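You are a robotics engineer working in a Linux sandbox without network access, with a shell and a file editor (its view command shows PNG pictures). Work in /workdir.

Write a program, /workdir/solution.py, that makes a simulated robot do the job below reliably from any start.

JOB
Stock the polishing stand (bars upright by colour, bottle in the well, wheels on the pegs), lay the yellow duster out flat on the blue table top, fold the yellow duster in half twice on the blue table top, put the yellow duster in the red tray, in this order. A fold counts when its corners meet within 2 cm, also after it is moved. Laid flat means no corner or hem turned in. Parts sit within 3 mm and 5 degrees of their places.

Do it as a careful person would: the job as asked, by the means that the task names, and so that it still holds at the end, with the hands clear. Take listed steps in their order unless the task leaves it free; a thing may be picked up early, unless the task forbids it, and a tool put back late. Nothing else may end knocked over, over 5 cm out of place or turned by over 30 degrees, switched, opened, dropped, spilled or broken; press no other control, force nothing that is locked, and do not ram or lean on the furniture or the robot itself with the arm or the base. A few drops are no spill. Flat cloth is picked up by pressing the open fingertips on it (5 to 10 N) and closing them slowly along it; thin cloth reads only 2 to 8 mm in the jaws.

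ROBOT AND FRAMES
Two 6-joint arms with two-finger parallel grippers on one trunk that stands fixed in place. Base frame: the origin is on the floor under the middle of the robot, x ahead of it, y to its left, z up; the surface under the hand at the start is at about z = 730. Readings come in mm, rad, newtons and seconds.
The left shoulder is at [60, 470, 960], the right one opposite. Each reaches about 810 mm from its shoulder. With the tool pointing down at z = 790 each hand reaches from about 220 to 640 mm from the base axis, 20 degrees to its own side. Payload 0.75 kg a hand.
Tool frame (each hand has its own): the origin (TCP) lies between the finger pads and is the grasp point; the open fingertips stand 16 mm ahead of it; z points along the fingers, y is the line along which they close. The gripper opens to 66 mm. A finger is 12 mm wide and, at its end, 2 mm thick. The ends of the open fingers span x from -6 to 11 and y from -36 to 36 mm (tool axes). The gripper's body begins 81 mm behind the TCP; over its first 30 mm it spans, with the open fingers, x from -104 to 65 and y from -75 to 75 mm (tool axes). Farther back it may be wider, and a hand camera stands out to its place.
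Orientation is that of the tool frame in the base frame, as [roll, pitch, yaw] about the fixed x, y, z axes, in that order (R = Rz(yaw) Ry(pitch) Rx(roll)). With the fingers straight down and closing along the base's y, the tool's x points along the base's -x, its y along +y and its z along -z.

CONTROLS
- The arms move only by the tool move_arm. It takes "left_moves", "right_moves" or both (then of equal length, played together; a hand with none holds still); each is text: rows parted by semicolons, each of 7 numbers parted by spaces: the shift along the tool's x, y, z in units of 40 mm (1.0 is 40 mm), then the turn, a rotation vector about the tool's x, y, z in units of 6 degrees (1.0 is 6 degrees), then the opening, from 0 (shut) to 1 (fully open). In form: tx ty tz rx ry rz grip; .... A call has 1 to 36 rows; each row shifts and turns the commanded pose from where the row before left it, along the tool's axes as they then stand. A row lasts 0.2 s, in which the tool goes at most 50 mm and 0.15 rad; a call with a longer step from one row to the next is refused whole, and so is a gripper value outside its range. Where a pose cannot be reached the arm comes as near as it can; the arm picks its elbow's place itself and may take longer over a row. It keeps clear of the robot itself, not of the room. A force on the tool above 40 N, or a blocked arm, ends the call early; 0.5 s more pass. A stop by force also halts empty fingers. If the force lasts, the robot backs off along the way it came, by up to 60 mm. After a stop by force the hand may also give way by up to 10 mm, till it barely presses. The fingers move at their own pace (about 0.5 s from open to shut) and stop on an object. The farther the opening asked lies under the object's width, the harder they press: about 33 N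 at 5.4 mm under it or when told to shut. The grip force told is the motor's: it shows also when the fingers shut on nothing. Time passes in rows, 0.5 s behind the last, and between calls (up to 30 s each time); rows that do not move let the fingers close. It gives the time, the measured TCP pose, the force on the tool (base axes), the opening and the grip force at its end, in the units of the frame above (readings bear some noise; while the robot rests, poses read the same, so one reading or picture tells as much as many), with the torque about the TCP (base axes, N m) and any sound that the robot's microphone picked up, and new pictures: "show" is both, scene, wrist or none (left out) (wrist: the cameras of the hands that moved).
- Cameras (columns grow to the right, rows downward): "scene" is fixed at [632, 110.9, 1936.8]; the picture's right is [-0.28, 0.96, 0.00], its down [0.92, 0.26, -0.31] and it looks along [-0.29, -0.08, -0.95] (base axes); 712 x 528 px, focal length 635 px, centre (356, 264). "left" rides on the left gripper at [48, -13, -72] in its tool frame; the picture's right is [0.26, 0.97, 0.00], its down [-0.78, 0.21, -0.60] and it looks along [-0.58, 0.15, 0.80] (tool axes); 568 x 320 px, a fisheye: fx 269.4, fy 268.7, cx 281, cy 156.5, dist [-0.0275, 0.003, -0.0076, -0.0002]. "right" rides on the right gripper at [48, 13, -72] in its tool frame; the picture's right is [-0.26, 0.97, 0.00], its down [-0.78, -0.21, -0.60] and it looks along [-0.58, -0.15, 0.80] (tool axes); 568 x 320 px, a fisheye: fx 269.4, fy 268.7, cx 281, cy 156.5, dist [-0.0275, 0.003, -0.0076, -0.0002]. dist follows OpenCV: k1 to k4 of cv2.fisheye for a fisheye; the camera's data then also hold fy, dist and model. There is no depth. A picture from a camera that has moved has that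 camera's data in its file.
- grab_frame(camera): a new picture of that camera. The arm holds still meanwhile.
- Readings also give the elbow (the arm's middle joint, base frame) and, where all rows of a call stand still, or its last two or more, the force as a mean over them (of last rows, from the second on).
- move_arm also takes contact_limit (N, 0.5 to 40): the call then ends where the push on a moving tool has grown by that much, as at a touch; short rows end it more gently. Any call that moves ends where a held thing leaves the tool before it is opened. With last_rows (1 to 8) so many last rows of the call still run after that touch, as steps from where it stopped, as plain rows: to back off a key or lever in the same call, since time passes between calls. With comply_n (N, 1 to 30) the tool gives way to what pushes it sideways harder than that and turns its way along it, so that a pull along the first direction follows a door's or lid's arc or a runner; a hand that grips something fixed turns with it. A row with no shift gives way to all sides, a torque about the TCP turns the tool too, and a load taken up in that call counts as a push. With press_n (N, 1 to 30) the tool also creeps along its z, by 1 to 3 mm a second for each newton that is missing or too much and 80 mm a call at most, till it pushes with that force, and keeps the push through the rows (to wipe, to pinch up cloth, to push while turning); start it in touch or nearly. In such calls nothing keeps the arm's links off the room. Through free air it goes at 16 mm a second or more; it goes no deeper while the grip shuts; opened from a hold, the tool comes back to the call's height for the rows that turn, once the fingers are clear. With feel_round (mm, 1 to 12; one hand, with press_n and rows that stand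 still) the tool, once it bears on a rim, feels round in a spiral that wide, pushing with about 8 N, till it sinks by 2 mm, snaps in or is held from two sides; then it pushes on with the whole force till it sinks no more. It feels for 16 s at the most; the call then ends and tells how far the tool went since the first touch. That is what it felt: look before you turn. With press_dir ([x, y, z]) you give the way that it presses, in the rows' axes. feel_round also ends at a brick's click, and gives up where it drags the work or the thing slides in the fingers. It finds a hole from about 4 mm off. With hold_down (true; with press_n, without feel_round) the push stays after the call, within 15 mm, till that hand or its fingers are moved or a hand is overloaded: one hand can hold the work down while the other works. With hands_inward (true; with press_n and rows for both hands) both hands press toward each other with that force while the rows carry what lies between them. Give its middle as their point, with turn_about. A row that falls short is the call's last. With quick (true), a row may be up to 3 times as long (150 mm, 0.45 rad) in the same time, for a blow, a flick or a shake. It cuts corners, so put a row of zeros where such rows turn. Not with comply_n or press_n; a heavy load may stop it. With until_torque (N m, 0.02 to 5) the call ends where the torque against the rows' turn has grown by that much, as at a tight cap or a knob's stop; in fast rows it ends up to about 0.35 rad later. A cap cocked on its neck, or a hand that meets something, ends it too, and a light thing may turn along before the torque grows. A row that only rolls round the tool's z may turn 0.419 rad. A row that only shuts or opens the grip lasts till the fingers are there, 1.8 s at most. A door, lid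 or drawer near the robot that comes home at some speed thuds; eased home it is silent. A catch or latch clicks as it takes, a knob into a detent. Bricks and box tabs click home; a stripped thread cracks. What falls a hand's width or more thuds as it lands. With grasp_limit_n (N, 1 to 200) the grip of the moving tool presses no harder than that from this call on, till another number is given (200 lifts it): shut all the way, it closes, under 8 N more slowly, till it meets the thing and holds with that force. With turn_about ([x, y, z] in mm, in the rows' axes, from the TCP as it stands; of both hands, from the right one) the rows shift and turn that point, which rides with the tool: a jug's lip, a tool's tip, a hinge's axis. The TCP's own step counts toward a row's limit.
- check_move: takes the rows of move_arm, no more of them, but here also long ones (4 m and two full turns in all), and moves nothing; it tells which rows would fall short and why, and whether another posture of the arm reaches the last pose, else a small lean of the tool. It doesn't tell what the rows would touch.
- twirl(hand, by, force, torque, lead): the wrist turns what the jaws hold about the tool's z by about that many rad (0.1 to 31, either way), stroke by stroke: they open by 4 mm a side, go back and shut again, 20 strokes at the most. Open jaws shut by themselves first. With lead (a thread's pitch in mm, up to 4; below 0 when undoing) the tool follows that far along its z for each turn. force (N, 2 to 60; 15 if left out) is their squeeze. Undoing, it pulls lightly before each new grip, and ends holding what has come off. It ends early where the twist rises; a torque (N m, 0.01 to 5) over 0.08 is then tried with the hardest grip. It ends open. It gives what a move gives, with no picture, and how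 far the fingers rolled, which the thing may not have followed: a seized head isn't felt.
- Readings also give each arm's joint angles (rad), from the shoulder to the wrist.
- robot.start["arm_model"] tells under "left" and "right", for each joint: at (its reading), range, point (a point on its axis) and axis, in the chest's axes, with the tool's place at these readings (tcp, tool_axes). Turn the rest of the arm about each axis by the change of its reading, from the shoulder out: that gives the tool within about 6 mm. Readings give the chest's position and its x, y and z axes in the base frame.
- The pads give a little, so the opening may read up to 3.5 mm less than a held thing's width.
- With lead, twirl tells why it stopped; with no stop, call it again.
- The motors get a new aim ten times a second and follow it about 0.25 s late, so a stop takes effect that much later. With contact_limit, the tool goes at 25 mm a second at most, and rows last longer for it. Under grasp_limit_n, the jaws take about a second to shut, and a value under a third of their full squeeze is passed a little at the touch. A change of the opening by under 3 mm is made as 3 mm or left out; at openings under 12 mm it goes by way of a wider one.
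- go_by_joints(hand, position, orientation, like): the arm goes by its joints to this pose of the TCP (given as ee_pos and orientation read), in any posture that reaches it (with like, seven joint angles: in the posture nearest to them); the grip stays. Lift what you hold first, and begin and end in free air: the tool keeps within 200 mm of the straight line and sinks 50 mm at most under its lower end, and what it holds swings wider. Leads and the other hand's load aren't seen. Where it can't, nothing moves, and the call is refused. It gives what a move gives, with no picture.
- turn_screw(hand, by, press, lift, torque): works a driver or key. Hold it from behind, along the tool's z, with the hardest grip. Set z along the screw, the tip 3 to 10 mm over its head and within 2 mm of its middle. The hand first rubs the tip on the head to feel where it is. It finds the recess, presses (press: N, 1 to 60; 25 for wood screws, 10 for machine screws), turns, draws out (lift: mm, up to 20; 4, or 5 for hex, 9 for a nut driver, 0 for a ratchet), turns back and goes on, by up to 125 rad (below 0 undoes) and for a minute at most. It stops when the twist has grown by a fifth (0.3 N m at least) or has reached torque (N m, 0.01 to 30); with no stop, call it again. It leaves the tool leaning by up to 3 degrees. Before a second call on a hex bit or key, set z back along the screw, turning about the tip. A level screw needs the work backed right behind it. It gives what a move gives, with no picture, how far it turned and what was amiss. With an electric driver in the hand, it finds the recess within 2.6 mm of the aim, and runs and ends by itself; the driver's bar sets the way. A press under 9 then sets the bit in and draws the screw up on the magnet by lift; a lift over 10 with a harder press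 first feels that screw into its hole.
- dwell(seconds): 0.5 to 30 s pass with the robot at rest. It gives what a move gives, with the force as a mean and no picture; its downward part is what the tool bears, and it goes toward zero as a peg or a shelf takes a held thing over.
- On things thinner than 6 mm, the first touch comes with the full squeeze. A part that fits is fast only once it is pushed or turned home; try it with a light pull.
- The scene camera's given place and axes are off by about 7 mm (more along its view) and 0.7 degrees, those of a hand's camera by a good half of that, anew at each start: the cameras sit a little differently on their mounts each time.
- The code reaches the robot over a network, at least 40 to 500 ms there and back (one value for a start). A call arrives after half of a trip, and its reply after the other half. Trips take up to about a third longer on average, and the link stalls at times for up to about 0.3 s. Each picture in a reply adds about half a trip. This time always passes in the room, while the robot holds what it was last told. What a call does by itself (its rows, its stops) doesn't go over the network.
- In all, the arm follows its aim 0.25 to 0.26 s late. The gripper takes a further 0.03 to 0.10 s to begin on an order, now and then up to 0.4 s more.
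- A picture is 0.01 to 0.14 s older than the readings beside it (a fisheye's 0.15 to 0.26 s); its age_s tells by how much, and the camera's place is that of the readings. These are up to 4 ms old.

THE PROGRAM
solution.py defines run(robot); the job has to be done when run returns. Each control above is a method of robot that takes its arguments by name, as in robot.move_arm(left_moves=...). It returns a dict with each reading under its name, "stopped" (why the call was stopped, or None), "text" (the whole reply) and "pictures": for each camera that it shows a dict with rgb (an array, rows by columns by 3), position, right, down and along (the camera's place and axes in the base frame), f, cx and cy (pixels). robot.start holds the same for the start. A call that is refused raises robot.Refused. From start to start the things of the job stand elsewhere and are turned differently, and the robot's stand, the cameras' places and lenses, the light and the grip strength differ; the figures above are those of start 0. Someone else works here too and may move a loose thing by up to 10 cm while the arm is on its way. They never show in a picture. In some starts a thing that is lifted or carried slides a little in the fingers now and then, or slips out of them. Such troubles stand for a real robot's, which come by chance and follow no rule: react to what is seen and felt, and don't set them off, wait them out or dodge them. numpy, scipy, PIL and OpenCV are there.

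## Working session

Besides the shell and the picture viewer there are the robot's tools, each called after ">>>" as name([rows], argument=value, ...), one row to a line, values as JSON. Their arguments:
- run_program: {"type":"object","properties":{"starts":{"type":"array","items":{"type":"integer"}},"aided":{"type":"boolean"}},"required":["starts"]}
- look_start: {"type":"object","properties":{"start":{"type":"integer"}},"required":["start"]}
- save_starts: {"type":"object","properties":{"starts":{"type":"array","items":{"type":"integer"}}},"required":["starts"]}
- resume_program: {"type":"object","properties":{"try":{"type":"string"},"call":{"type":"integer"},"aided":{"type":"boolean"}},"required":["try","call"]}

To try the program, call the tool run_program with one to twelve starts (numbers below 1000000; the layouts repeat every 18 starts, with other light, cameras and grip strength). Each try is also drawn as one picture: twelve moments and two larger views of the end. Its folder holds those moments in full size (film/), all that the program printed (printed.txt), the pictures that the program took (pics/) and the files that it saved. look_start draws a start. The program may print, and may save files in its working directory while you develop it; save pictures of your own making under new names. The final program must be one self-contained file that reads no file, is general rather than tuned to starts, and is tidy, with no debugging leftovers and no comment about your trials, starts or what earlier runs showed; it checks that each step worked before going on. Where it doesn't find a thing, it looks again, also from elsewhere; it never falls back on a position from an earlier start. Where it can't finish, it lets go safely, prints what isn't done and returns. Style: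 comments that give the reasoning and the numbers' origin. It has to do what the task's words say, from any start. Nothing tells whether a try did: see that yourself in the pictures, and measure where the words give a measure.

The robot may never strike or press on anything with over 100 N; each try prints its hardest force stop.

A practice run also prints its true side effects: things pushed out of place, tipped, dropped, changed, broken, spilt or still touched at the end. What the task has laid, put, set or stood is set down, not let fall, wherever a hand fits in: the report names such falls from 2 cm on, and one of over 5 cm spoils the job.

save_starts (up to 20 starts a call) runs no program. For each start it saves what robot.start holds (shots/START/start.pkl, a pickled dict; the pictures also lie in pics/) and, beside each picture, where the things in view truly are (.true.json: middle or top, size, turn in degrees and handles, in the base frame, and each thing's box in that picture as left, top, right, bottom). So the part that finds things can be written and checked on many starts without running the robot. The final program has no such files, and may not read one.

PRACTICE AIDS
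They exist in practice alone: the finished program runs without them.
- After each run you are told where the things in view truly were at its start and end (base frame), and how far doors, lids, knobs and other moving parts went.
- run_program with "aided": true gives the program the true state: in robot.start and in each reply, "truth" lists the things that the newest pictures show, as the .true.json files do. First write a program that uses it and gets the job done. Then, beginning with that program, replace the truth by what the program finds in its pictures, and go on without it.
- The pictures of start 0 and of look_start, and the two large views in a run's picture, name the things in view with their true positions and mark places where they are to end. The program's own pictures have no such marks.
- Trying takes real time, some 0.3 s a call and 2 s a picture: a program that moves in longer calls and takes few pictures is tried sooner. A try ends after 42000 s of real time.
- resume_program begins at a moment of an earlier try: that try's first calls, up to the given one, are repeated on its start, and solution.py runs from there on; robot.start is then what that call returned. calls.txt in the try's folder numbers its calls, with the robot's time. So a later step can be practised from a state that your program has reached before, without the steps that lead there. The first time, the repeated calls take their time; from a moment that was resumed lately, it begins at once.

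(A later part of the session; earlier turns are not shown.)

```bash
cd /workdir && cat src/80_fold.py src/90_job.py dev/main_g.py dev/exp.py dev/debug.py; cat dev/o.sh
```

```text
# ---------------------------------------------------------------- folding, and the tray

HALF = SIDE / 2
SPINE_SPAN = 46.0                       # a pinch this wide bends the duster sharply where the first fold is to be
OUTSIDE = 7.0                           # a finger that is to catch an edge sets down so far from it, for the camera's error
SKEW = -8 * DEG                         # laid so turned, the strip has its right end within the left hand's reach


class Folder(Spreader):

    def fold_across(self, cloth):
        """The first fold. Both hands lift the duster by its middle line, so that the halves hang down evenly
        and no corner is bent in the jaws. Then they draw it back onto the table, with the hems trailing."""
        middle, ahead, _ = cloth.frame()
        corners = cloth.quad()
        right, left = (corners[np.argsort(side * corners @ left_of(ahead))[:2]].mean(0) for side in (1, -1))
        across = unit(left - right)
        centre, width = cloth.chord((left + right) / 2, across, 24)
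        pair = self.best_pair(*(self.pinch_options(arm, centre + side * (width / 2 - 8) * across, across, (0,), SPINE_SPAN)
                                for arm, side in zip(self.arms, (1, -1))))
        if not pair:
            self.slide(cloth, -angle_of(ahead), self.bed - (5, 8))
            raise Lost
        # A little tension, and the slack that the duster lay with, keep the fold straight between the hands.
        apart = self.pinch_both(*pair[1:], SPINE_SPAN, together=True) + 4 + np.clip(0.7 * (SIDE - width), 0, 6)
        # At both ends of the strip there has to be room for a finger: beside the stand, and beside the tray's rim.
        end = np.array([PLATFORM_X + 110, np.clip(100, self.lane[0] + HALF + 37, self.lane[1] - HALF - 29)])
        hang, way = HALF - SPINE_SPAN / 2 + 3, rot_z(SKEW)[:2, 0]
        # The hems touch down at once and are swept 60 mm along the table, so that they can't turn under.
        # Then the hands come down on the arc on which a chain that drags on the table is just taut.
        start = end + (hang + 60) * way
        lay = [(hang + 48, hang + 2), (hang, 0.86 * hang), (0.72 * hang, 0.72 * hang), (0.45 * hang, 0.56 * hang),
               (0.2 * hang, 0.32 * hang), (3, 22), (0, 9)]
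        self.carry_both([at(middle, 0.6 * hang), at(middle, hang + 25), at(start, hang + 25)], apart, 15, yaw=SKEW)
        self.carry_both([at(end + step * way, height) for step, height in lay], apart, 14, yaw=SKEW)
        self.let_go(*self.arms)

    def straddle(self, arm, edge, inward, thickness, span=60.0):
        """Take all the layers at an edge: one finger pins them, while the other comes from outside and
        pushes them up into a ridge. A pinch from above would get the top layer only."""
        level = self.pinch_pose(arm, edge + (span / 2 - OUTSIDE) * inward, left_of(inward), span=span)
        if level is None:
            raise Lost
        # The inner finger stands on the pressed layers, and the outer one has to graze the table all the same.
        pin = at(edge + (span - OUTSIDE) * inward, thickness)
        pose = self.pinning(pin, level.R, -inward, span, thickness)
        self.touch(arm, pose, span, PRESS)
        pin, widths = pin + arm.pose.p - pose.p, closing(span, 5)
        self.stroke(arm, [self.pinning(pin, level.R, -inward, max(width, 6), thickness) for width in widths], widths, PRESS)
        note("pinched", arm.name, pin - (0, 0, 730), tips(arm) - pin, arm.width)
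        self.check_hold(arm)

    def fold_along(self, cloth):
        """The second fold: the left hand brings the strip's right end onto its left end."""
        arm, (middle, ahead, size) = self.left, cloth.frame()
        (edge, out), (end, way) = (cloth.end(side * left_of(ahead), size[0], middle, 90) for side in (-1, 1))
        self.straddle(arm, cloth.nearest(edge - 5 * ahead), -out, 2.4)
        # That may have drawn the strip along. The distance to its free end tells how much of it is in the jaws.
        end = end - 5 * ahead + self.duster(2 * LAYER).beyond(end, way) * way
        start, heading = tips(arm)[:2], heading_of(arm.pose)
        tab = SIDE - (end - start) @ way
        run, free = end - tab * way - start, HALF - tab
        # The hand tips over forward, so that the loose corners fall ahead of it and aren't bent back on the strip.
        # It gives up its lean for that, which would straighten the wrist. On a higher arc the resting half would be dragged.
        lean, side = np.arcsin(arm.pose.R[:2, 2] @ rot_z(heading)[:2, 0]), -np.sign(cross(rot_z(heading)[:2, 0], way))
        arc = [(0.06, 29, 9), (0.25, 0.78 * free, 36), (0.45, 0.95 * free, 60), (0.6, 0.9 * free, 60), (0.78, 0.67 * free, 60),
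               (0.95, 38, 47), (1, 18, 35)]
        rows = paced([(*tips(arm), 0), *((*at(start + part * run, height), 1.5 * pitch) for part, height, pitch in arc)], 13)[1:]
        leans = np.interp(np.arange(len(rows)), (0, 8), (lean, np.clip(lean, -5 * DEG, 5 * DEG)))
        note("tab", tab, run, lean / DEG)
        self.bear({arm: [tips_at(row[:3], heading, lean, side * row[3] / 1.5 * DEG) for row, lean in zip(rows, leans)]})
        # The lower finger stays while the jaws open. Then the upper one combs the end forward.
        upper, widths = arm.pose.R[:, 1] * np.sign(arm.pose.R[2, 1]), np.array([13.0, 22.0])
        self.play({arm: [arm.pose.moved(upper * width / 2) for width in widths]}, {arm: widths})
        self.go(arm, arm.pose.moved(np.r_[30 * way, 6]), arm.pose.moved(np.r_[50 * way, 25]), speed=10)
        self.go(arm, hovering(arm.pose, FLIGHT), speed=15)

    def into_tray(self, cloth):
        """Take the packet by its open end, where the jaws keep the corners together, and draw it into the tray."""
        arm, (middle, ahead, size) = self.left, cloth.frame()
        edge, out = cloth.end(left_of(ahead), size[0], middle, 60)
        self.straddle(arm, cloth.nearest(edge), -out, 4.0)
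        way, start = self.tray.R[:2, 1], tips(arm)[:2]
        end = self.tray.p[:2] + (10 + (start - middle) @ out) * way
        # Hung up, the layers would shift on each other. So the packet slides over the rim.
        self.carry(arm, [at(start, 45), at(start + 30 * out, 65), at(end - 50 * way, 60), at(end - 10 * way, 35), at(end, 20)],
                   heading_of(arm.pose) + angle_of(way) - angle_of(out), 12)
        # The ridge in the jaws has shifted them too. That goes back if one finger pins them while the other lets it down.
        self.press(arm, PRESS, 10)
        pin, level, widths = tips(arm) - np.r_[arm.width / 2 * way, 0], arm.pose.R, np.linspace(13, 53, 8)
        self.stroke(arm, [self.pinning(pin, level, way, width, 0.0) for width in widths], widths, PRESS)
        self.go(arm, hovering(arm.pose, FLIGHT), speed=15)

    def in_tray(self, cloth):
        return np.abs(self.tray.inv()(np.c_[cloth.outline, np.zeros(len(cloth.outline))])[:, :2]).max() < TRAY_HALF

    def fold_and_stow(self, cloth):
        """Take the flat duster through both folds and into the tray. False if it has to be spread anew."""
        # Each step with the height at which the outline then lies, and the test that it has to pass.
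        steps = [(self.fold_across, 2 * LAYER, lambda cloth: cloth.folded(SIDE)),
                 (self.fold_along, 3 * LAYER, lambda cloth: cloth.folded(HALF)),
                 (self.into_tray, 3 * LAYER + TRAY_FLOOR, lambda cloth: cloth.folded(HALF) and self.in_tray(cloth))]
        as_before = lambda cloth: cloth.flat(BLUNT + 4)
        for step, height, worked in steps:
            for _ in range(4):
                try:
                    step(cloth)
                except Lost:
                    note("LOST", step.__name__, [l.split(", in ")[1] for l in traceback.format_exc().split("\n") if ", in " in l][1:])
                    pass
                self.release()
                cloth = self.duster(height)
                report(self, step.__name__, cloth, worked(cloth))  # dbg
                if worked(cloth) or not as_before(cloth):
                    break
            if not worked(cloth):
                return False
            as_before = worked
        return True
# ---------------------------------------------------------------- the job

def see_to_stand(world):
    """Stock the stand. Returns what isn't done."""
    try:
        world.stock()
    except Failed as reason:
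        world.park()
        return [str(reason)]
    return []


def see_to_duster(world):
    """Spread, fold and stow the duster, anew if a fold comes out untidy. Returns what isn't done."""
    try:
        while not world.fold_and_stow(world.spread()):
            pass
    except (Failed, Lost):
        return ["the duster is not folded twice and in the tray"]
    return []


def run(robot):
    world = Folder(robot)
    try:
        world.calibrate()
        if not any(world.find_tray(world.look()) for _ in range(3)):
            raise Failed("the tray was not found")
        see_to_stand(world)
        # The duster has been swung about beside the stand, so that is checked once more in the end.
        undone = see_to_duster(world) + see_to_stand(world)
    except (Failed, robot.Refused) as reason:
        undone = ["the job: %s" % reason]
    for words in undone:
        print("Not done:", words)
import resource
PEEK = True
LIMIT = 72 * 60
_next = Spreader.next_move
def _limited(self, cloth, done):
    if time.time() - _STATE['w0'] > LIMIT: raise Failed('time')
    return _next(self, cloth, done)
Spreader.next_move = _limited
def run(robot):
    path = resumed(robot)
    w = restore(Folder, robot, path) if path else Folder(Spy(robot))
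    try:
        if not path:
            w.calibrate(); w.find_tray(w.look()); note('STOCKED', see_to_stand(w)); checkpoint(w)
        note('bed', w.bed, 'RSS', resource.getrusage(0).ru_maxrss // 1024)
        w.moves_left = 200
        while time.time() - _STATE['w0'] < LIMIT - 15 * 60:
            note('DUSTER', see_to_duster(w))
        note('STAND', see_to_stand(w), 'RSS', resource.getrusage(0).ru_maxrss // 1024)
    except Exception:
        note(traceback.format_exc())
def lay(w, arms, y, apart, x0, x1, L, headings=None, speed=18, z1=8):
    """hands hang at x0, sweep, end at x1"""
    d = np.sign(x1 - x0); run = abs(x1 - x0); sweep = run - L + 25
    st = [(8, L + 12), (sweep, L - 35), (sweep + 0.62 * (run - sweep), 0.5 * L), (run - 18, 25), (run, z1)]
    w.carry({arm: [at((x0 + d * s, y + side * apart / 2), h) for s, h in st] for arm, side in arms}, speed=speed, headings=headings)
def iron(w, outs, span=36):
    for arm, out in outs.items():
        w.press(arm, 3, tips(arm)[2] - TABLE_Z - 3)
        here = arm.pose; widths = np.array([13., 20, 27, 34, 40])
        w.play({arm: [here.moved(np.r_[out * k / 2, 0]) for k in widths]}, {arm: widths}, pressing=True, press_n=3, press_dir=list(arm.aim_R.T @ -UP))
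        w.go(arm, hovering(arm.pose, FLIGHT), speed=15)
def near_pair(c):
    k = min(range(4), key=lambda k: c[k, 0] + c[k - 1, 0]); a, b = c[k, :2], c[k - 1, :2]
    a, b = (a, b) if a[1] > b[1] else (b, a); u = unit(a - b); n = np.array([u[1], -u[0]])
    return (a, unit(n - u)), (b, unit(n + u))
def gaps(c):
    return {(i, j): round(norm((c[i] - c[j])[:2])) for i in range(4) for j in range(i) if norm(c[i] - c[j]) < 90}
def quad(cloth):
    """near-right, near-left, far-left, far-right"""
    r = cloth.rectangle(); pts = [k.point for k in cloth.corners()]
    out = []
    for p in r:
        q = min(pts, key=lambda q: norm(q - p)) if pts else p
        out.append(q if norm(q - p) < 15 else p)
    m = r.mean(0)
    return np.array(sorted(out, key=lambda p: np.arctan2(*(p - m)[::-1]) % (2 * np.pi)))[[2, 1, 0, 3]]
def peek(w, arm, spot, yaw, lean=0., lowest=90):
    pose = w.viewpoint(arm, at(spot, 0), yaw * DEG, lean * DEG, lowest)
    if pose: w.fly(arm, pose, opening=66); return w.look(arm)
def scan(w, arm, a, b, count, yaw=0., lean=-20., height=150.):
    views = []
    for k, p in enumerate(np.linspace(a, b, count)):
        pose = Pose(at(p, height), hand_turn(yaw * DEG, lean * DEG))
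        if arm.room(pose) < 0.02: note('no room', p); continue
        w.fly(arm, pose, opening=66) if not views else w.go(arm, pose)
        views.append(w.look(arm))
    w.park(arm); return views
def queued():
    lines = open('/workdir/dev/queue.txt').read().strip().split('\n')
    open('/workdir/dev/queue.txt', 'w').write('\n'.join(lines[1:]) + '\n'); note('JOB', lines[0]); return lines[0]
import pickle, time, traceback
np.set_printoptions(suppress=True, precision=1, linewidth=220)
_OUT = open('out.txt', 'w')
_STATE = {'n': 0, 't': 0, 'log': [], 'w0': time.time()}
def note(*words):
    print('[%d %.0fs %.0fw]' % (_STATE['n'], _STATE['t'], time.time() - _STATE['w0']), *[('%.2f' % w if isinstance(w, float) else w) for w in words], file=_OUT, flush=True)
class Spy:
    def __init__(s, robot): s.r = robot; s.start = robot.start; s.Refused = robot.Refused; s.truth = robot.start.get('truth')
    def __getattr__(s, name):
        def call(**k):
            r = getattr(s.r, name)(**k); _STATE['n'] += 1; _STATE['t'] = r.get('time', _STATE['t'])
            if r.get('truth'): s.truth = r['truth']
            s.last = r
            if r.get('stopped'): note('STOP', r['stopped'][:70])
            ex = [l for l in r['text'].split('\n') if not l.startswith(('time', 'left_', 'right_', 'chest', 'left joints', 'right joints', 'taken', 'stopped', 'stops so far'))]
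            if ex: note('TEXT', ' / '.join(ex)[:200])
            return r
        return call
_look = World.look
def _spy_look(self, arm=None):
    v = _look(self, arm)
    d = dict(rgb=v.rgb.astype(np.uint8), lens=v.lens.__dict__, p=v.pose.p, R=v.pose.R, clear=np.packbits(v.clear), ref=v.reference, name=arm.name if arm else 'scene',
             truth=getattr(self.robot, 'truth', None), hands={a.name: (a.pose.p, a.pose.R, a.width) for a in self.arms}, given={k: self.given[k] + self.errors[k] for k in ('stand', 'table') if k in self.given})
    pickle.dump(d, open('v%03d.pkl' % _STATE['n'], 'wb'))
    v.number = _STATE['n']
    return v
World.look = _spy_look
def save_world(w, f='world.pkl'):
    pickle.dump(dict(errors=w.errors, given={k: (v.p, v.R) if isinstance(v, Pose) else v for k, v in w.given.items()}, refs=w.references), open(f, 'wb'))
class _P(pickle.Pickler):
    def persistent_id(s, o):
        if isinstance(o, Pose): return ('Pose', o.p, o.R)
        if isinstance(o, Part): return ('Part', o.colour, o.pose.p, o.pose.R)
        if isinstance(o, Arm): return ('Arm', o.name)
        if isinstance(o, (View, Matches, Spy)): return ('none',)
        return None
def checkpoint(w, tag=''):
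    note('CHECKPOINT', tag)
    d = {k: v for k, v in w.__dict__.items() if k not in ('robot', 'sightings', 'left', 'right', 'arms')}
    _P(open('ck%03d.pkl' % _STATE['n'], 'wb')).dump(dict(w=d, arms={a.name: a.__dict__ for a in w.arms}, n=_STATE['n'], truth=w.robot.truth))
def restore(cls, robot, path):
    w = cls.__new__(cls); w.robot = Spy(robot); w.left = Arm.__new__(Arm); w.right = Arm.__new__(Arm); w.arms = (w.left, w.right); w.sightings = []
    class U(pickle.Unpickler):
        def persistent_load(s, i): return Pose(i[1], i[2]) if i[0] == 'Pose' else getattr(w, i[1]) if i[0] == 'Arm' else Part(i[1], Pose(i[2], i[3])) if i[0] == 'Part' else None
    d = U(open(path, 'rb')).load(); w.__dict__.update(d['w'])
    for k, v in d['arms'].items(): getattr(w, k).__dict__.update(v)
    _STATE['n'] = d['n']
    if not w.robot.truth: w.robot.truth = d['truth']
    return w
def resumed(robot):
    """The checkpoint, of those named in dev/resume.txt, that fits the state in which this run begins."""
    if robot.start['time'] < 0.5: return None
    class U(pickle.Unpickler):
        def persistent_load(s, i): return i
    def miss(path):
        d = U(open(path, 'rb')).load()
        return sum(norm(d['arms'][n]['read_pose'][1] - robot.start[n + '_ee_pos']) for n in ('left', 'right'))
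    paths = ['/workdir/runs/' + l.strip() for l in open('/workdir/dev/resume.txt') if l.strip()]
    best = min(paths, key=miss); note('resumed', best, miss(best))
    return best
def true(w, name): return [t for t in (w.robot.truth or []) if t['name'] == name]
def cloth_truth(w, tag=''):
    if tag in ('tent', 'sheet', 'laid') or tag.endswith('!'): w.look()
    t = true(w, 'yellow duster')
    if not t: note(tag, 'no cloth truth'); return None
    c = np.array(t[0]['own_corners']); c[:, 2] -= 730
    note(tag, 'CLOTH', c.astype(int).tolist(), 'top', t[0]['top_z'] - 730, 'open', t[0].get('lies_open'))
    return c
def report(w, tag, cloth, ok=None):
    t = true(w, 'yellow duster'); m, ahead, size = cloth.frame()
    words = [np.round(size), 'short %d' % cloth.shortfalls().max(), 'fill %.3f' % (cloth.area / size.prod()), round(angle_of(ahead) / DEG), ok]
    if t:
        t = t[0]; c = np.array(t['own_corners']) - (0, 0, 730)
        local = np.c_[(c[:, :2] - m) @ np.array([ahead, left_of(ahead)]).T, c[:, 2]]
        gaps = [(round(norm(c[i] - c[j])), round(norm((c[i] - c[j])[:2]))) for i in range(4) for j in range(i) if norm(c[i] - c[j]) < 120]
        words = [np.round(local).astype(int).tolist(), 'top', round(t['top_z'] - 730), 'GAP', gaps if len(gaps) < 3 else np.max(gaps, 0)] + words
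    note('=', tag, *words); checkpoint(w)
    if ok is not None and PEEK and size.min() < 185:
        for side in (1, -1) if size.max() > 200 else (1,):
            spy_corner(w, m + size[0] / 2 * ahead + side * size[1] / 2 * left_of(ahead), angle_of(-ahead - side * left_of(ahead)), tag + ' LR'[side])
        w.park()
def spy_corner(w, corner, heading, tag=''):
    body = hand_points(66); columns = w.obstacles()
    for turn, arm in itertools.product((0, 25, -25, 45, -45, 90, -90), w.arms if tag[-1] != 'R' else w.arms[::-1]):
        h = heading + turn * DEG; way = rot_z(h)[:2, 0]
        poses = [tips_at(at(corner + 10 * way + s * 16 * left_of(way), 50), h, -10 * DEG) for s in (1, -1)]
        if all(min(arm.room(p), arm.room(hovering(p, FLIGHT))) > 0.03 and columns.clearance(p(body)) > 8 for p in poses):
            w.park(w.other(arm)); w.fly(arm, poses[0], opening=66); a = w.look(arm).number
            w.go(arm, poses[1]); b = w.look(arm).number
            note('PAIR', tag, a, b, arm.name, turn, corner)
            w.go(arm, hovering(arm.pose, FLIGHT)); return
    note('no peek', tag)
PEEK = False
#!/bin/sh
cd /workdir; date +%H:%M; for d in $(ls -d runs/* | tail -${1:-1}); do echo $d; grep -v -E 'CHECKPOINT|pressed|resumed|= start' $d/out.txt | sed -E 's/ [0-9]+s [0-9]+w\]//; s/, /,/g; s/ open [0-9.]+//; s/CLOTH //' | cut -c1-190; done
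```

```bash
cd /workdir/sim; python3 an.py j7 | head -60; cat j7.py 2>/dev/null | head -40; ls; ps aux | grep sweep | head
```

```text
39 median 31.3 ok 0.33 lost 0
c       14..15.5: 38 20% | 15.5..17: 31 33% | 17..18: 31 20% | 18..20: 22 42%
yld     43..44: 24 38% | 44..45: 36 26% | 45..48: 22 46% | 48..55: 34 20%
mut     0.58..0.735: 35 20% | 0.735..0.77: 41 27% | 0.77..0.88: 26 37% | 0.88..0.88: 20 63%
muc     0.58..0.735: 35 20% | 0.735..0.77: 41 27% | 0.77..0.88: 26 37% | 0.88..0.88: 20 63%
turn    0: 31 37% | 1: 29 25%
lift    55: 36 30% | 78: 20 53% | 90: 31 15%
pull    -30: 38 10% | -15: 33 28% | 0: 19 50% | 15: 20 55%
back    0: 40 26% | 15: 21 37% | 30: 29 37%
part    0.44: 31 30% | 0.5: 27 41% | 0.56: 29 28%
pitch   25: 21 50% | 45: 34 24%
speed   12: 33 36% | 20: 26 29%
again   0: 25 34% | 60: 40 14% | 75: 27 50%
def unhand(w,a,way): slip_off(w,[a],way,0)
def job(r,w,c,P):
    a=dict(lift=pick(78,90),pull=pick(-30,-15,0,15),back=pick(0,15,30),part=pick(.44,.5,.56),pitch=pick(25,45),speed=pick(12,20),hang=118)
    if rng.random()<.35: a.update(lift=55,z1=25,again=pick(60,75))
    P.update(a); P.setdefault('again',0); f2s(w,c,**a)
MUJOCO_LOG.TXT
a.txt
an.py
b.txt
cl.py
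cl_mj.py
e0.py
e1.py
e2.py
e3.py
e4.py
err1.txt
err2.txt
j1.log
j1.py
j2.log
j2.py
j3.log
j3.py
j4.log
j4.py
j5.log
j5.py
j5a.log
j6.log
j6.py
j7.log
j7.py
rig.py
st
sweep.py
agent     7560  0.0  0.0   4320  2620 ?        S    23:58   0:00 grep sweep
```

```bash
cd /workdir; dev/o.sh 1; cat dev/hm.py; cat dev/resume.txt
```

```text
23:58
runs/119_start54
[252 JOB f2s(w,c,lift=55,z1=25,again=68); c=rel(w,'f2'); survey(w,c); t6(w,c,inset=73); c=rel(w,'tray')
[258 pinched left [ 1.5 -1.7  2.1] [-1.9  2.1  9.1] 4.30
[260 ruck [[377,-57,1],[407,219,1],[409,220,1],[380,-54,1]] top 36.00
[263 held 2.90 [345.6  88.5 737.4]
[267 again [[400,-17,1],[417,176,1],[420,176,1],[402,-13,1]] top 43.00
[268 held 5.00 [344.   88.5 738. ]
[270 hang [[412,83,53],[414,86,59],[417,99,59],[406,79,57]] top 190.00
[272 down [[418,75,3],[420,79,2],[374,87,1],[413,76,5]] top 43.00
[277 = f2 [[76,-70,2],[77,-66,2],[29,-59,1],[72,-69,4]] top 31 GAP [49 49] [145. 141.] short 4 fill 0.997 -3 None
[283 SURVEY  [279,281,283]
[283 scoop 0.58 -2.95
[286 at [ 0.1 -0.9  1. ] [-5.1  1.3  6.4]
[288 at [ 3.   5.  -1.3] [-4.1  3.4  5. ]
[290 held 8.30
[292 over [[519,238,13],[522,242,13],[500,253,11],[529,267,26]] top 86.00
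[297 = tray [[68,-83,13],[71,-79,13],[50,-69,5],[78,-52,8]] top 36 GAP [33 33] [148. 151.] short 11 fill 0.988 -1 None
"""python3 dev/hm.py run:n,n,n ... height maps"""
from off import *
def grain(v):
    g=np.log(v.rgb@np.array([.2,.5,.3],np.float32)+8); return cv2.GaussianBlur(g,(0,0),0.7)-cv2.GaussianBlur(g,(0,0),2.2)
def relief(views,centre,half=95,res=0.7,hs=np.arange(-4,44,1.0),win=4):
    g=np.arange(-half,half,res); XY=np.dstack(np.meshgrid(centre[0]+g,centre[1]+g,indexing='ij')); G=[np.dstack([grain(v).clip(-.04,.04),grown(v.painted('yellow'),-3)]).astype(np.float32) for v in views]; bl=lambda x: cv2.GaussianBlur(x,(0,0),win/res); S=[]
    for h in hs:
        P=np.dstack([XY,np.full(XY.shape[:2],730+h)]); W=[cv2.remap(a,v.project(P).astype(np.float32),None,cv2.INTER_LINEAR) for a,v in zip(G,views)]; num=den=0
        for a,b in itertools.combinations(W,2): m=a[...,1]*b[...,1]; num=num+a[...,0]*b[...,0]*m; den=den+(a[...,0]**2+b[...,0]**2)/2*m
        S.append(bl(num)/(bl(den)+2e-6))
    S=np.array(S); return XY,hs[S.argmax(0)],S.max(0)
if __name__=='__main__':
  ims=[]
  for arg in sys.argv[1:]:
    run,ns=arg.split(':'); V=[load('/workdir/runs/%s/v%03d.pkl'%(run,int(n))) for n in ns.split(',')]; t=[t for t in V[0].truth if t['name']=='yellow duster'][0]
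    XY,H,S=relief(V,np.mean(t['own_corners'],0)[:2]+(-65,72)); print(arg,np.percentile(S[60:-60,60:-60],[10,50,90]).round(2).tolist())
    im=(cv2.applyColorMap(np.clip((H+2)*8,0,255).astype(np.uint8),cv2.COLORMAP_TURBO)[...,::-1]*(S>0.3)[...,None]).astype(np.uint8).copy()
    dots(im,((np.array(t['own_corners'])[:,:2]-XY[0,0])/0.7)[:,::-1],r=2); ims.append(np.hstack([img(V[len(V)//2])[::-1,::-1],cv2.resize(im,(320,320))]))
  show(ims,2,0.9)
079_start0/ck300.pkl
079_start0/ck280.pkl
093_start0/ck300.pkl
101_start36/ck252.pkl
101_start36/ck236.pkl
101_start41/ck239.pkl
101_start41/ck223.pkl
101_start43/ck401.pkl
101_start47/ck262.pkl
101_start47/ck246.pkl
101_start37/ck255.pkl
101_start37/ck271.pkl
101_start40/ck220.pkl
101_start36/ck278.pkl
109_start54/ck236.pkl
109_start54/ck252.pkl
109_start49/ck246.pkl
109_start49/ck262.pkl
```

```bash
cd /workdir/dev; python3 hm.py 119_start54:279,281,283 && cp ../v/a.png ../v/b.png && python3 raw.py 2 0.9 119_start54:286,288; ls ../runs/119_start54/
```

```text
119_start54:279,281,283 [0.32, 0.51, 0.61]
calls.txt
ck253.pkl
ck277.pkl
ck297.pkl
film
film.png
out.txt
pics
printed.txt
solution.py
v253.pkl
v260.pkl
v267.pkl
v270.pkl
v272.pkl
v277.pkl
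v279.pkl
v281.pkl
v283.pkl
v287.pkl
v289.pkl
v292.pkl
v297.pklTraceback (most recent call last):
  File "/workdir/dev/raw.py", line 9, in <module>
    v=load(f); labels.append(run+' '+f[-7:-4]); im=img(v)
  File "/workdir/dev/off.py", line 7, in load
    d=pickle.load(open(f,'rb'));L=d['lens']
                  ~~~~^^^^^^^^
FileNotFoundError: [Errno 2] No such file or directory: '/workdir/runs/119_start54/v286.pkl'
```

View /workdir/v/b.png

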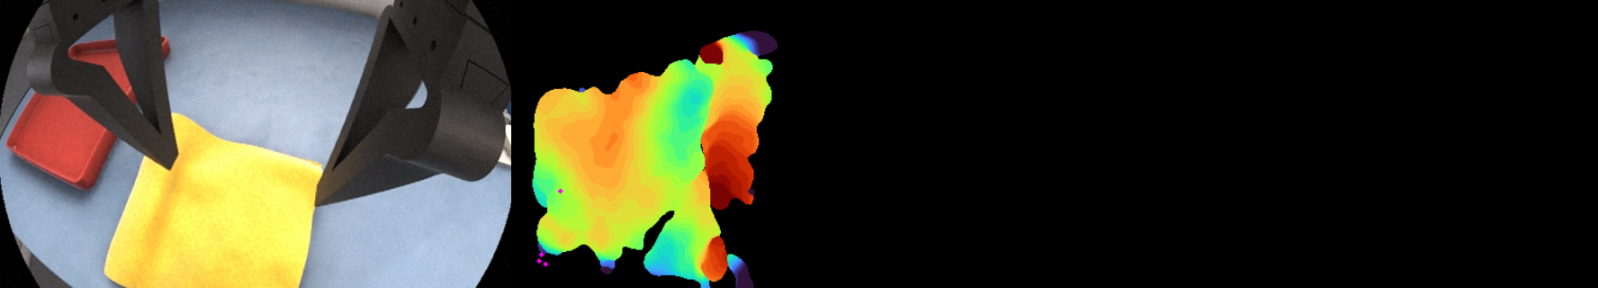

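View /workdir/v/a.png

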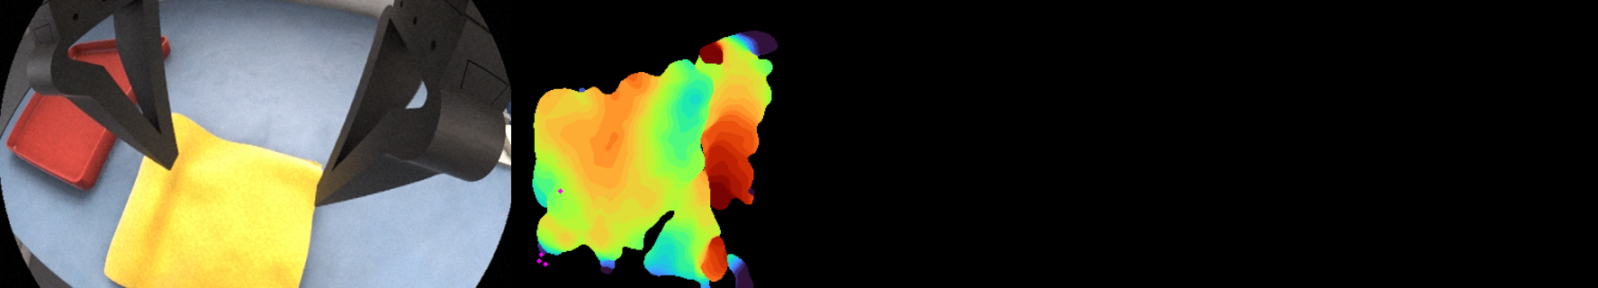

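```bash
cd /workdir/dev; python3 raw.py 2 1.2 119_start54:287,289
```

```text
(no output)
```

View /workdir/v/a.png

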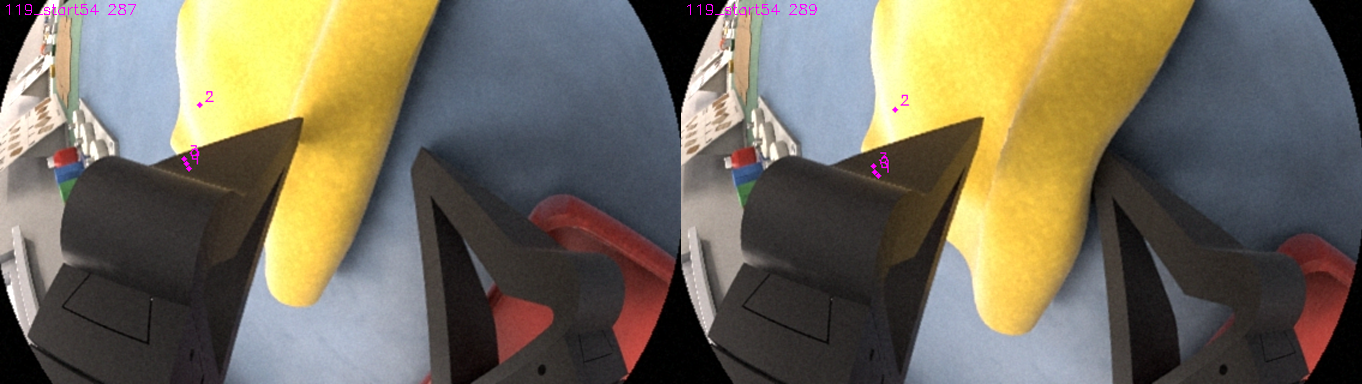

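```bash
cd /workdir; cat > dev/t62.py <<'E'
import re,sys,glob,numpy as np
for f in sorted(glob.glob('/workdir/runs/%s_*/out.txt'%sys.argv[1])):
    L=open(f).read().split('\n'); done=''
    for i,l in enumerate(L):
        if 'DOING' in l: done=l.split()[-1]
        if 'SPREAD? CLOTH' in l: c=np.array(eval(re.search(r'\[\[.*\]\]',l).group(0))); top=float(l.split('top')[1].split()[0])
        if l.endswith('FLAT'):
            m=c.mean(0); o=sorted(range(4),key=lambda k:(c[k,0]>m[0],c[k,1]>m[1]))
            g=[re.search(r'GAP (\[.*?\]) ',x).group(1) for x in L[i:i+25] if '= fold_across' in x][:1]
            print(f.split('/')[3][-2:],l.split()[0][1:],done[-7:].rjust(7),len(done),'near',[(k,int(c[k,2])) for k in o[:2]],'far',[(k,int(c[k,2])) for k in o[2:]],int(top),g)
E
python3 dev/t62.py 109; python3 dev/t62.py 101
```

```text
48 342 ILIOILI 14 near [(3, 17), (0, 21)] far [(2, 14), (1, 14)] 21 ['[(22, 5), (50, 49)]']
48 765 WWLWWLI 28 near [(1, 15), (2, 14)] far [(0, 9), (3, 5)] 15 ['[(35, 34), (22, 20)]']
49 246      TL 2 near [(3, 1), (2, 1)] far [(0, 1), (1, 1)] 11 ['[(9, 9), (9, 9)]']
49 580 TTTWILI 25 near [(3, 1), (0, 2)] far [(2, 1), (1, 5)] 15 ['[(17, 17), (11, 11)]']
50 396 F!ILFIL 20 near [(3, 4), (2, 1)] far [(0, 1), (1, 2)] 18 ['[(15, 12), (11, 11)]']
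51 298 WWTTWLI 9 near [(1, 1), (2, 3)] far [(0, 1), (3, 1)] 12 ['[(13, 13), (2, 2)]']
51 442   TWTWI 5 near [(3, 1), (0, 6)] far [(2, 5), (1, 12)] 12 ['[(14, 6), (17, 16)]']
52 382 WTTTTWL 13 near [(2, 1), (3, 15)] far [(1, 3), (0, 9)] 19 ['[(4, 4), (32, 31)]']
52 549 WWLWFLI 8 near [(2, 6), (1, 1)] far [(3, 7), (0, 1)] 15 ['[(8, 8), (20, 19)]']
53 384 TTTTRWI 15 near [(1, 2), (2, 16)] far [(0, 10), (3, 11)] 16 ['[]']
53 639 RLILIOL 17 near [(1, 7), (0, 8)] far [(2, 11), (3, 4)] 13 ['[]']
53 665       L 1 near [(1, 2), (0, 10)] far [(2, 12), (3, 4)] 12 ['[(16, 4), (13, 12)]']
54 236     TWF 3 near [(0, 3), (1, 18)] far [(3, 1), (2, 1)] 18 ['[(3, 3), (4, 4)]']
54 589 IWIOILI 24 near [(0, 11), (1, 18)] far [(3, 14), (2, 13)] 18 ['[(14, 6), (15, 6)]']
55 258  TWW!WI 6 near [(0, 7), (1, 6)] far [(3, 1), (2, 1)] 18 ['[(17, 15), (19, 19)]']
55 421  TTWILI 6 near [(2, 1), (3, 1)] far [(1, 8), (0, 9)] 12 ['[(17, 16), (9, 3)]']
55 646 ILIOILI 16 near [(1, 13), (0, 8)] far [(2, 4), (3, 14)] 16 ['[(27, 10), (20, 13)]']
55 816 TRW!WWF 11 near [(1, 1), (2, 3)] far [(0, 1), (3, 1)] 21 ['[(19, 19), (29, 27)]']
56 505 !ILIOIL 30 near [(3, 5), (0, 4)] far [(2, 7), (1, 15)] 17 ['[(13, 10), (9, 7)]']
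56 687 TTTTLLI 10 near [(3, 1), (2, 8)] far [(0, 17), (1, 19)] 19 ['[(26, 12), (21, 11)]']
57 372 TRWTRWI 15 near [(0, 1), (3, 1)] far [(1, 1), (2, 1)] 15 ['[(9, 9), (6, 6)]']
61 949 !T!TWWI 21 near [(1, 3), (2, 36)] far [(0, 1), (3, 1)] 50 ['[116 112]']
61 1115 !TT!TWI 11 near [(1, 3), (2, 36)] far [(0, 1), (3, 1)] 50 ['[116 112]']
62 300    TWWI 4 near [(1, 1), (2, 1)] far [(0, 2), (3, 2)] 9 ['[(8, 8), (7, 6)]']
36 236    TWWI 4 near [(2, 3), (3, 1)] far [(1, 12), (0, 1)] 12 ['[(5, 4), (10, 10)]']
37 255    TWLF 4 near [(0, 9), (1, 3)] far [(3, 1), (2, 1)] 10 ['[(8, 7), (8, 5)]']
37 481 TW!WIFI 15 near [(1, 1), (2, 1)] far [(0, 3), (3, 19)] 19 ['[(16, 16), (32, 32)]']
38 338 WF!FILI 14 near [(3, 15), (0, 2)] far [(2, 1), (1, 4)] 15 ['[]']
40 220     TLI 3 near [(0, 1), (3, 1)] far [(1, 1), (2, 1)] 14 ['[(32, 31), (4, 4)]']
41 223     TTW 3 near [(2, 4), (3, 2)] far [(1, 14), (0, 2)] 17 ['[(6, 6), (8, 7)]']
43 385 TWWWL!L 14 near [(2, 2), (1, 1)] far [(3, 10), (0, 8)] 16 ['[(10, 9), (9, 9)]']
44 287 WFILLFL 13 near [(2, 1), (3, 2)] far [(1, 1), (0, 5)] 24 ['[]']
44 359    LFLI 4 near [(3, 1), (0, 3)] far [(2, 5), (1, 1)] 16 ['[]']
46 414 W!WWIFL 17 near [(1, 14), (0, 17)] far [(2, 3), (3, 12)] 19 ['[(13, 9), (24, 17)]']
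47 246     TWI 3 near [(3, 1), (2, 2)] far [(0, 6), (1, 6)] 16 ['[(9, 7), (12, 11)]']
```

```bash
cd /workdir; pkill -f sweep.py
cat >> dev/folds.py <<'E'
def lay2(w, a, h, hang, pitch=38, sweep=130, low=10, speed=18, yaw=0, last=None, lean=-3):
    M = tips(a)[:2]; way = rot_z(yaw * DEG)[:2, 1]; end = np.array([M[0] + 10, w.lane[1] - 95])
    glide(w, a, [(*M, hang + 40, h, 0, 0)]); peek(w, 'hang')
    lay = [(hang + sweep, hang + 35), (hang + sweep - 10, hang + 15), (hang, .85 * hang), (0.72 * hang, 0.72 * hang), (0.45 * hang, 0.55 * hang), (0.2 * hang, 0.32 * hang), (5, 22), (0, low)]
    glide(w, a, [(*(end - s * way), z, yaw, lean, pitch) for s, z in lay], speed); peek(w, 'down')
    if last is not None: glide(w, a, [(*end, low, yaw, lean, last)])
    w.left_at = (end, low, yaw, lean, pitch if last is None else last)
    unhand(w, a, way)
def t7(w, cloth, less=4, gape=40, high=70, deep=35):
    a = w.left; spot, z, h, lean, pitch = w.left_at; out = rot_z(h * DEG)[:2, 1]; middle, ahead, size = cloth.frame()
    note('inside', (middle + size[1] / 2 * out - spot) @ out)
    shut = tips_at(at(spot, z), h * DEG, lean * DEG, -pitch * DEG).backed(less); upper = shut.R[:, 1] * np.sign(shut.R[2, 1]); pose = shut.moved(upper * (gape / 2 - 6))
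    w.fly(a, pose.backed(40).raised(40), opening=gape); w.go(a, pose.backed(40), pose, speed=12); w.settle({a: pose}); w.look(a)
    widths = closing(gape, 7); w.play({a: [shut.moved(upper * max(width / 2 - 6, 0)) for width in widths]}, {a: widths}); note('held', a.width); w.check_hold(a)
    R = w.tray.R[:2, :2]; end = w.tray.p[:2] + R @ (0, HALF / 2 - deep + 10); th = angle_of(R[:, 0]) / DEG; way = rot_z(th * DEG)[:2, 1]
    glide(w, a, [(*(spot + 12 * out), 40, h, lean, pitch), (*(end - 170 * way), high, th, lean, 30), (*(end - 70 * way), high, th, lean, 28)]); peek(w, 'over')
    glide(w, a, [(*(end - 15 * way), 36, th, lean, 28), (*end, 15, th, lean, 25)])
    w.let_go(a)
E
echo "f2s(w,c,lift=55,z1=25,again=68,hang=100,sweep=130); c=rel(w,'f2'); survey(w,c); t7(w,c); c=rel(w,'tray')" > dev/queue.txt; ./b.sh main_k5
```

```text
(no output)
```

>>> resume_program(try="109_start54", call=252, aided=true)

```text
start 54: the program ran to its end; ended at 592 s after 36 calls; force stops 0; side effects: duster is still touched; picture: runs/120_start54/film.png
truly, at the start (base frame, mm): compound bar middle [380.0, -221.0, 766.0], turned -118.0 degrees; compound bar middle [386.0, -277.0, 766.0], turned 44.0 degrees; compound bar middle [316.0, 28.0, 766.0], turned 109.0 degrees; felt wheel middle [332.0, -69.0, 739.0], turned 58.0 degrees; felt wheel middle [305.0, -216.0, 739.0], turned 76.0 degrees; felt wheel middle [303.0, -331.0, 739.0], turned 110.0 degrees; polish bottle middle [433.0, -380.0, 770.0], turned -48.0 degrees; yellow duster middle [505.0, 97.0, 750.0], its own corners [[527.0, 59.0, 731.0], [508.0, -37.0, 733.0], [458.0, 104.0, 799.0], [561.0, 197.0, 731.0]], 30% lying open; blue table top top [492.0, 80.0, 730.0], turned 90.0 degrees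; red tray top [450.0, 375.0, 734.0], turned 90.0 degrees; red tray middle [450.0, 375.0, 742.0], turned -90.0 degrees
truly, at the end (base frame, mm): compound bar middle [562.0, -142.0, 774.0], turned -90.0 degrees; compound bar middle [563.0, -202.0, 774.0], turned 90.0 degrees; compound bar middle [563.0, -261.0, 774.0], turned 90.0 degrees; felt wheel middle [500.0, -230.0, 747.0], turned 13.0 degrees; felt wheel middle [500.0, -146.0, 747.0], turned 49.0 degrees; felt wheel middle [500.0, -314.0, 747.0], turned 102.0 degrees; polish bottle middle [561.0, -330.0, 778.0], turned -6.0 degrees; yellow duster middle [353.0, 143.0, 738.0], its own corners [[409.0, 54.0, 734.0], [413.0, 72.0, 735.0], [419.0, 81.0, 733.0], [405.0, 70.0, 738.0]], 26% lying open; blue table top top [492.0, 80.0, 730.0], turned 90.0 degrees; red tray top [450.0, 375.0, 734.0], turned 90.0 degrees; red tray middle [450.0, 375.0, 742.0], turned -90.0 degrees; brown spares box left lid wing middle [332.0, -685.0, 731.0], turned to 0.0 degrees (shut 90.0, open 0.0); brown spares box lid middle [428.0, -688.0, 731.0], turned to 0.0 degrees (shut 90.0, open 0.0); brown spares box lid flap middle [428.0, -586.0, 731.0], turned to 0.0 degrees (shut 90.0, open 0.0); brown spares box left back ear middle [322.0, -795.0, 731.0], turned to 0.0 degrees (shut 90.0, open 0.0); brown spares box back wall middle [428.0, -795.0, 731.0], turned to -0.0 degrees (shut 90.0, open 0.0)
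truly, parts that move: brown spares box left lid wing turns from 90 (shut) to 0 (open) degrees: 0 at the start, 0 to 0 on the way, 0 at the end; brown spares box lid flap turns from 90 (shut) to 0 (open) degrees: 0 at the start, 0 to 0 on the way, 0 at the end; brown spares box lid turns from 90 (shut) to 0 (open) degrees: 0 at the start, 0 to 0 on the way, 0 at the end; brown spares box left back ear turns from 90 (shut) to 0 (open) degrees: 0 at the start, 0 to 0 on the way, 0 at the end; brown spares box back wall turns from 90 (shut) to 0 (open) degrees: -0 at the start, -0 to -0 on the way, -0 at the end
```

```bash
cd /workdir; dev/o.sh 1
```

```text
00:04
runs/120_start54
[252 JOB f2s(w,c,lift=55,z1=25,again=68,hang=100,sweep=130); c=rel(w,'f2'); survey(w,c); t7(w,c); c=rel(w,'tray')
[258 pinched left [-1.1 -0.1  2.2] [-1.4  4.4  9.3] 4.30
[260 ruck [[373,-61,1],[407,225,1],[409,226,1],[376,-58,1]] top 35.00
[263 held 2.90 [346.3  88.7 738.8]
[267 again [[384,-22,1],[412,184,1],[414,182,1],[387,-17,1]] top 52.00
[268 held 4.30 [346.   88.6 740.6]
[270 hang [[407,79,23],[406,82,38],[414,97,45],[402,79,41]] top 176.00
[272 down [[410,56,6],[413,74,7],[419,83,3],[405,73,9]] top 52.00
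[277 = f2 [[70,-82,4],[72,-64,5],[77,-55,3],[64,-66,8]] top 25 GAP [28 28] [148. 156.] short 10 fill 0.985 -3 None
[283 SURVEY  [279,281,283]
[283 inside 43.25
[288 held 0.00
[288 Traceback (most recent call last):
  File "solution.py",line 2893,in run
    exec(job,globals(),dict(w=w,c=cloth))
    ~~~~^^^^^^^^^^^^^^^^^^^^^^^^^^^^^^^^^^^^
  File "<string>",line 1,in <module>
  File "solution.py",line 2884,in t7
    widths = closing(gape,7); w.play({a: [shut.moved(upper * max(width / 2 - 6,0)) for width in widths]},{a: widths}); note('held',a.width); w.check_hold(a)
                                                                                                                                                 ~~~~~~~~~~~~^^^
  File "solution.py",line 1914,in check_hold
    raise Lost
<run_path>.Lost
```

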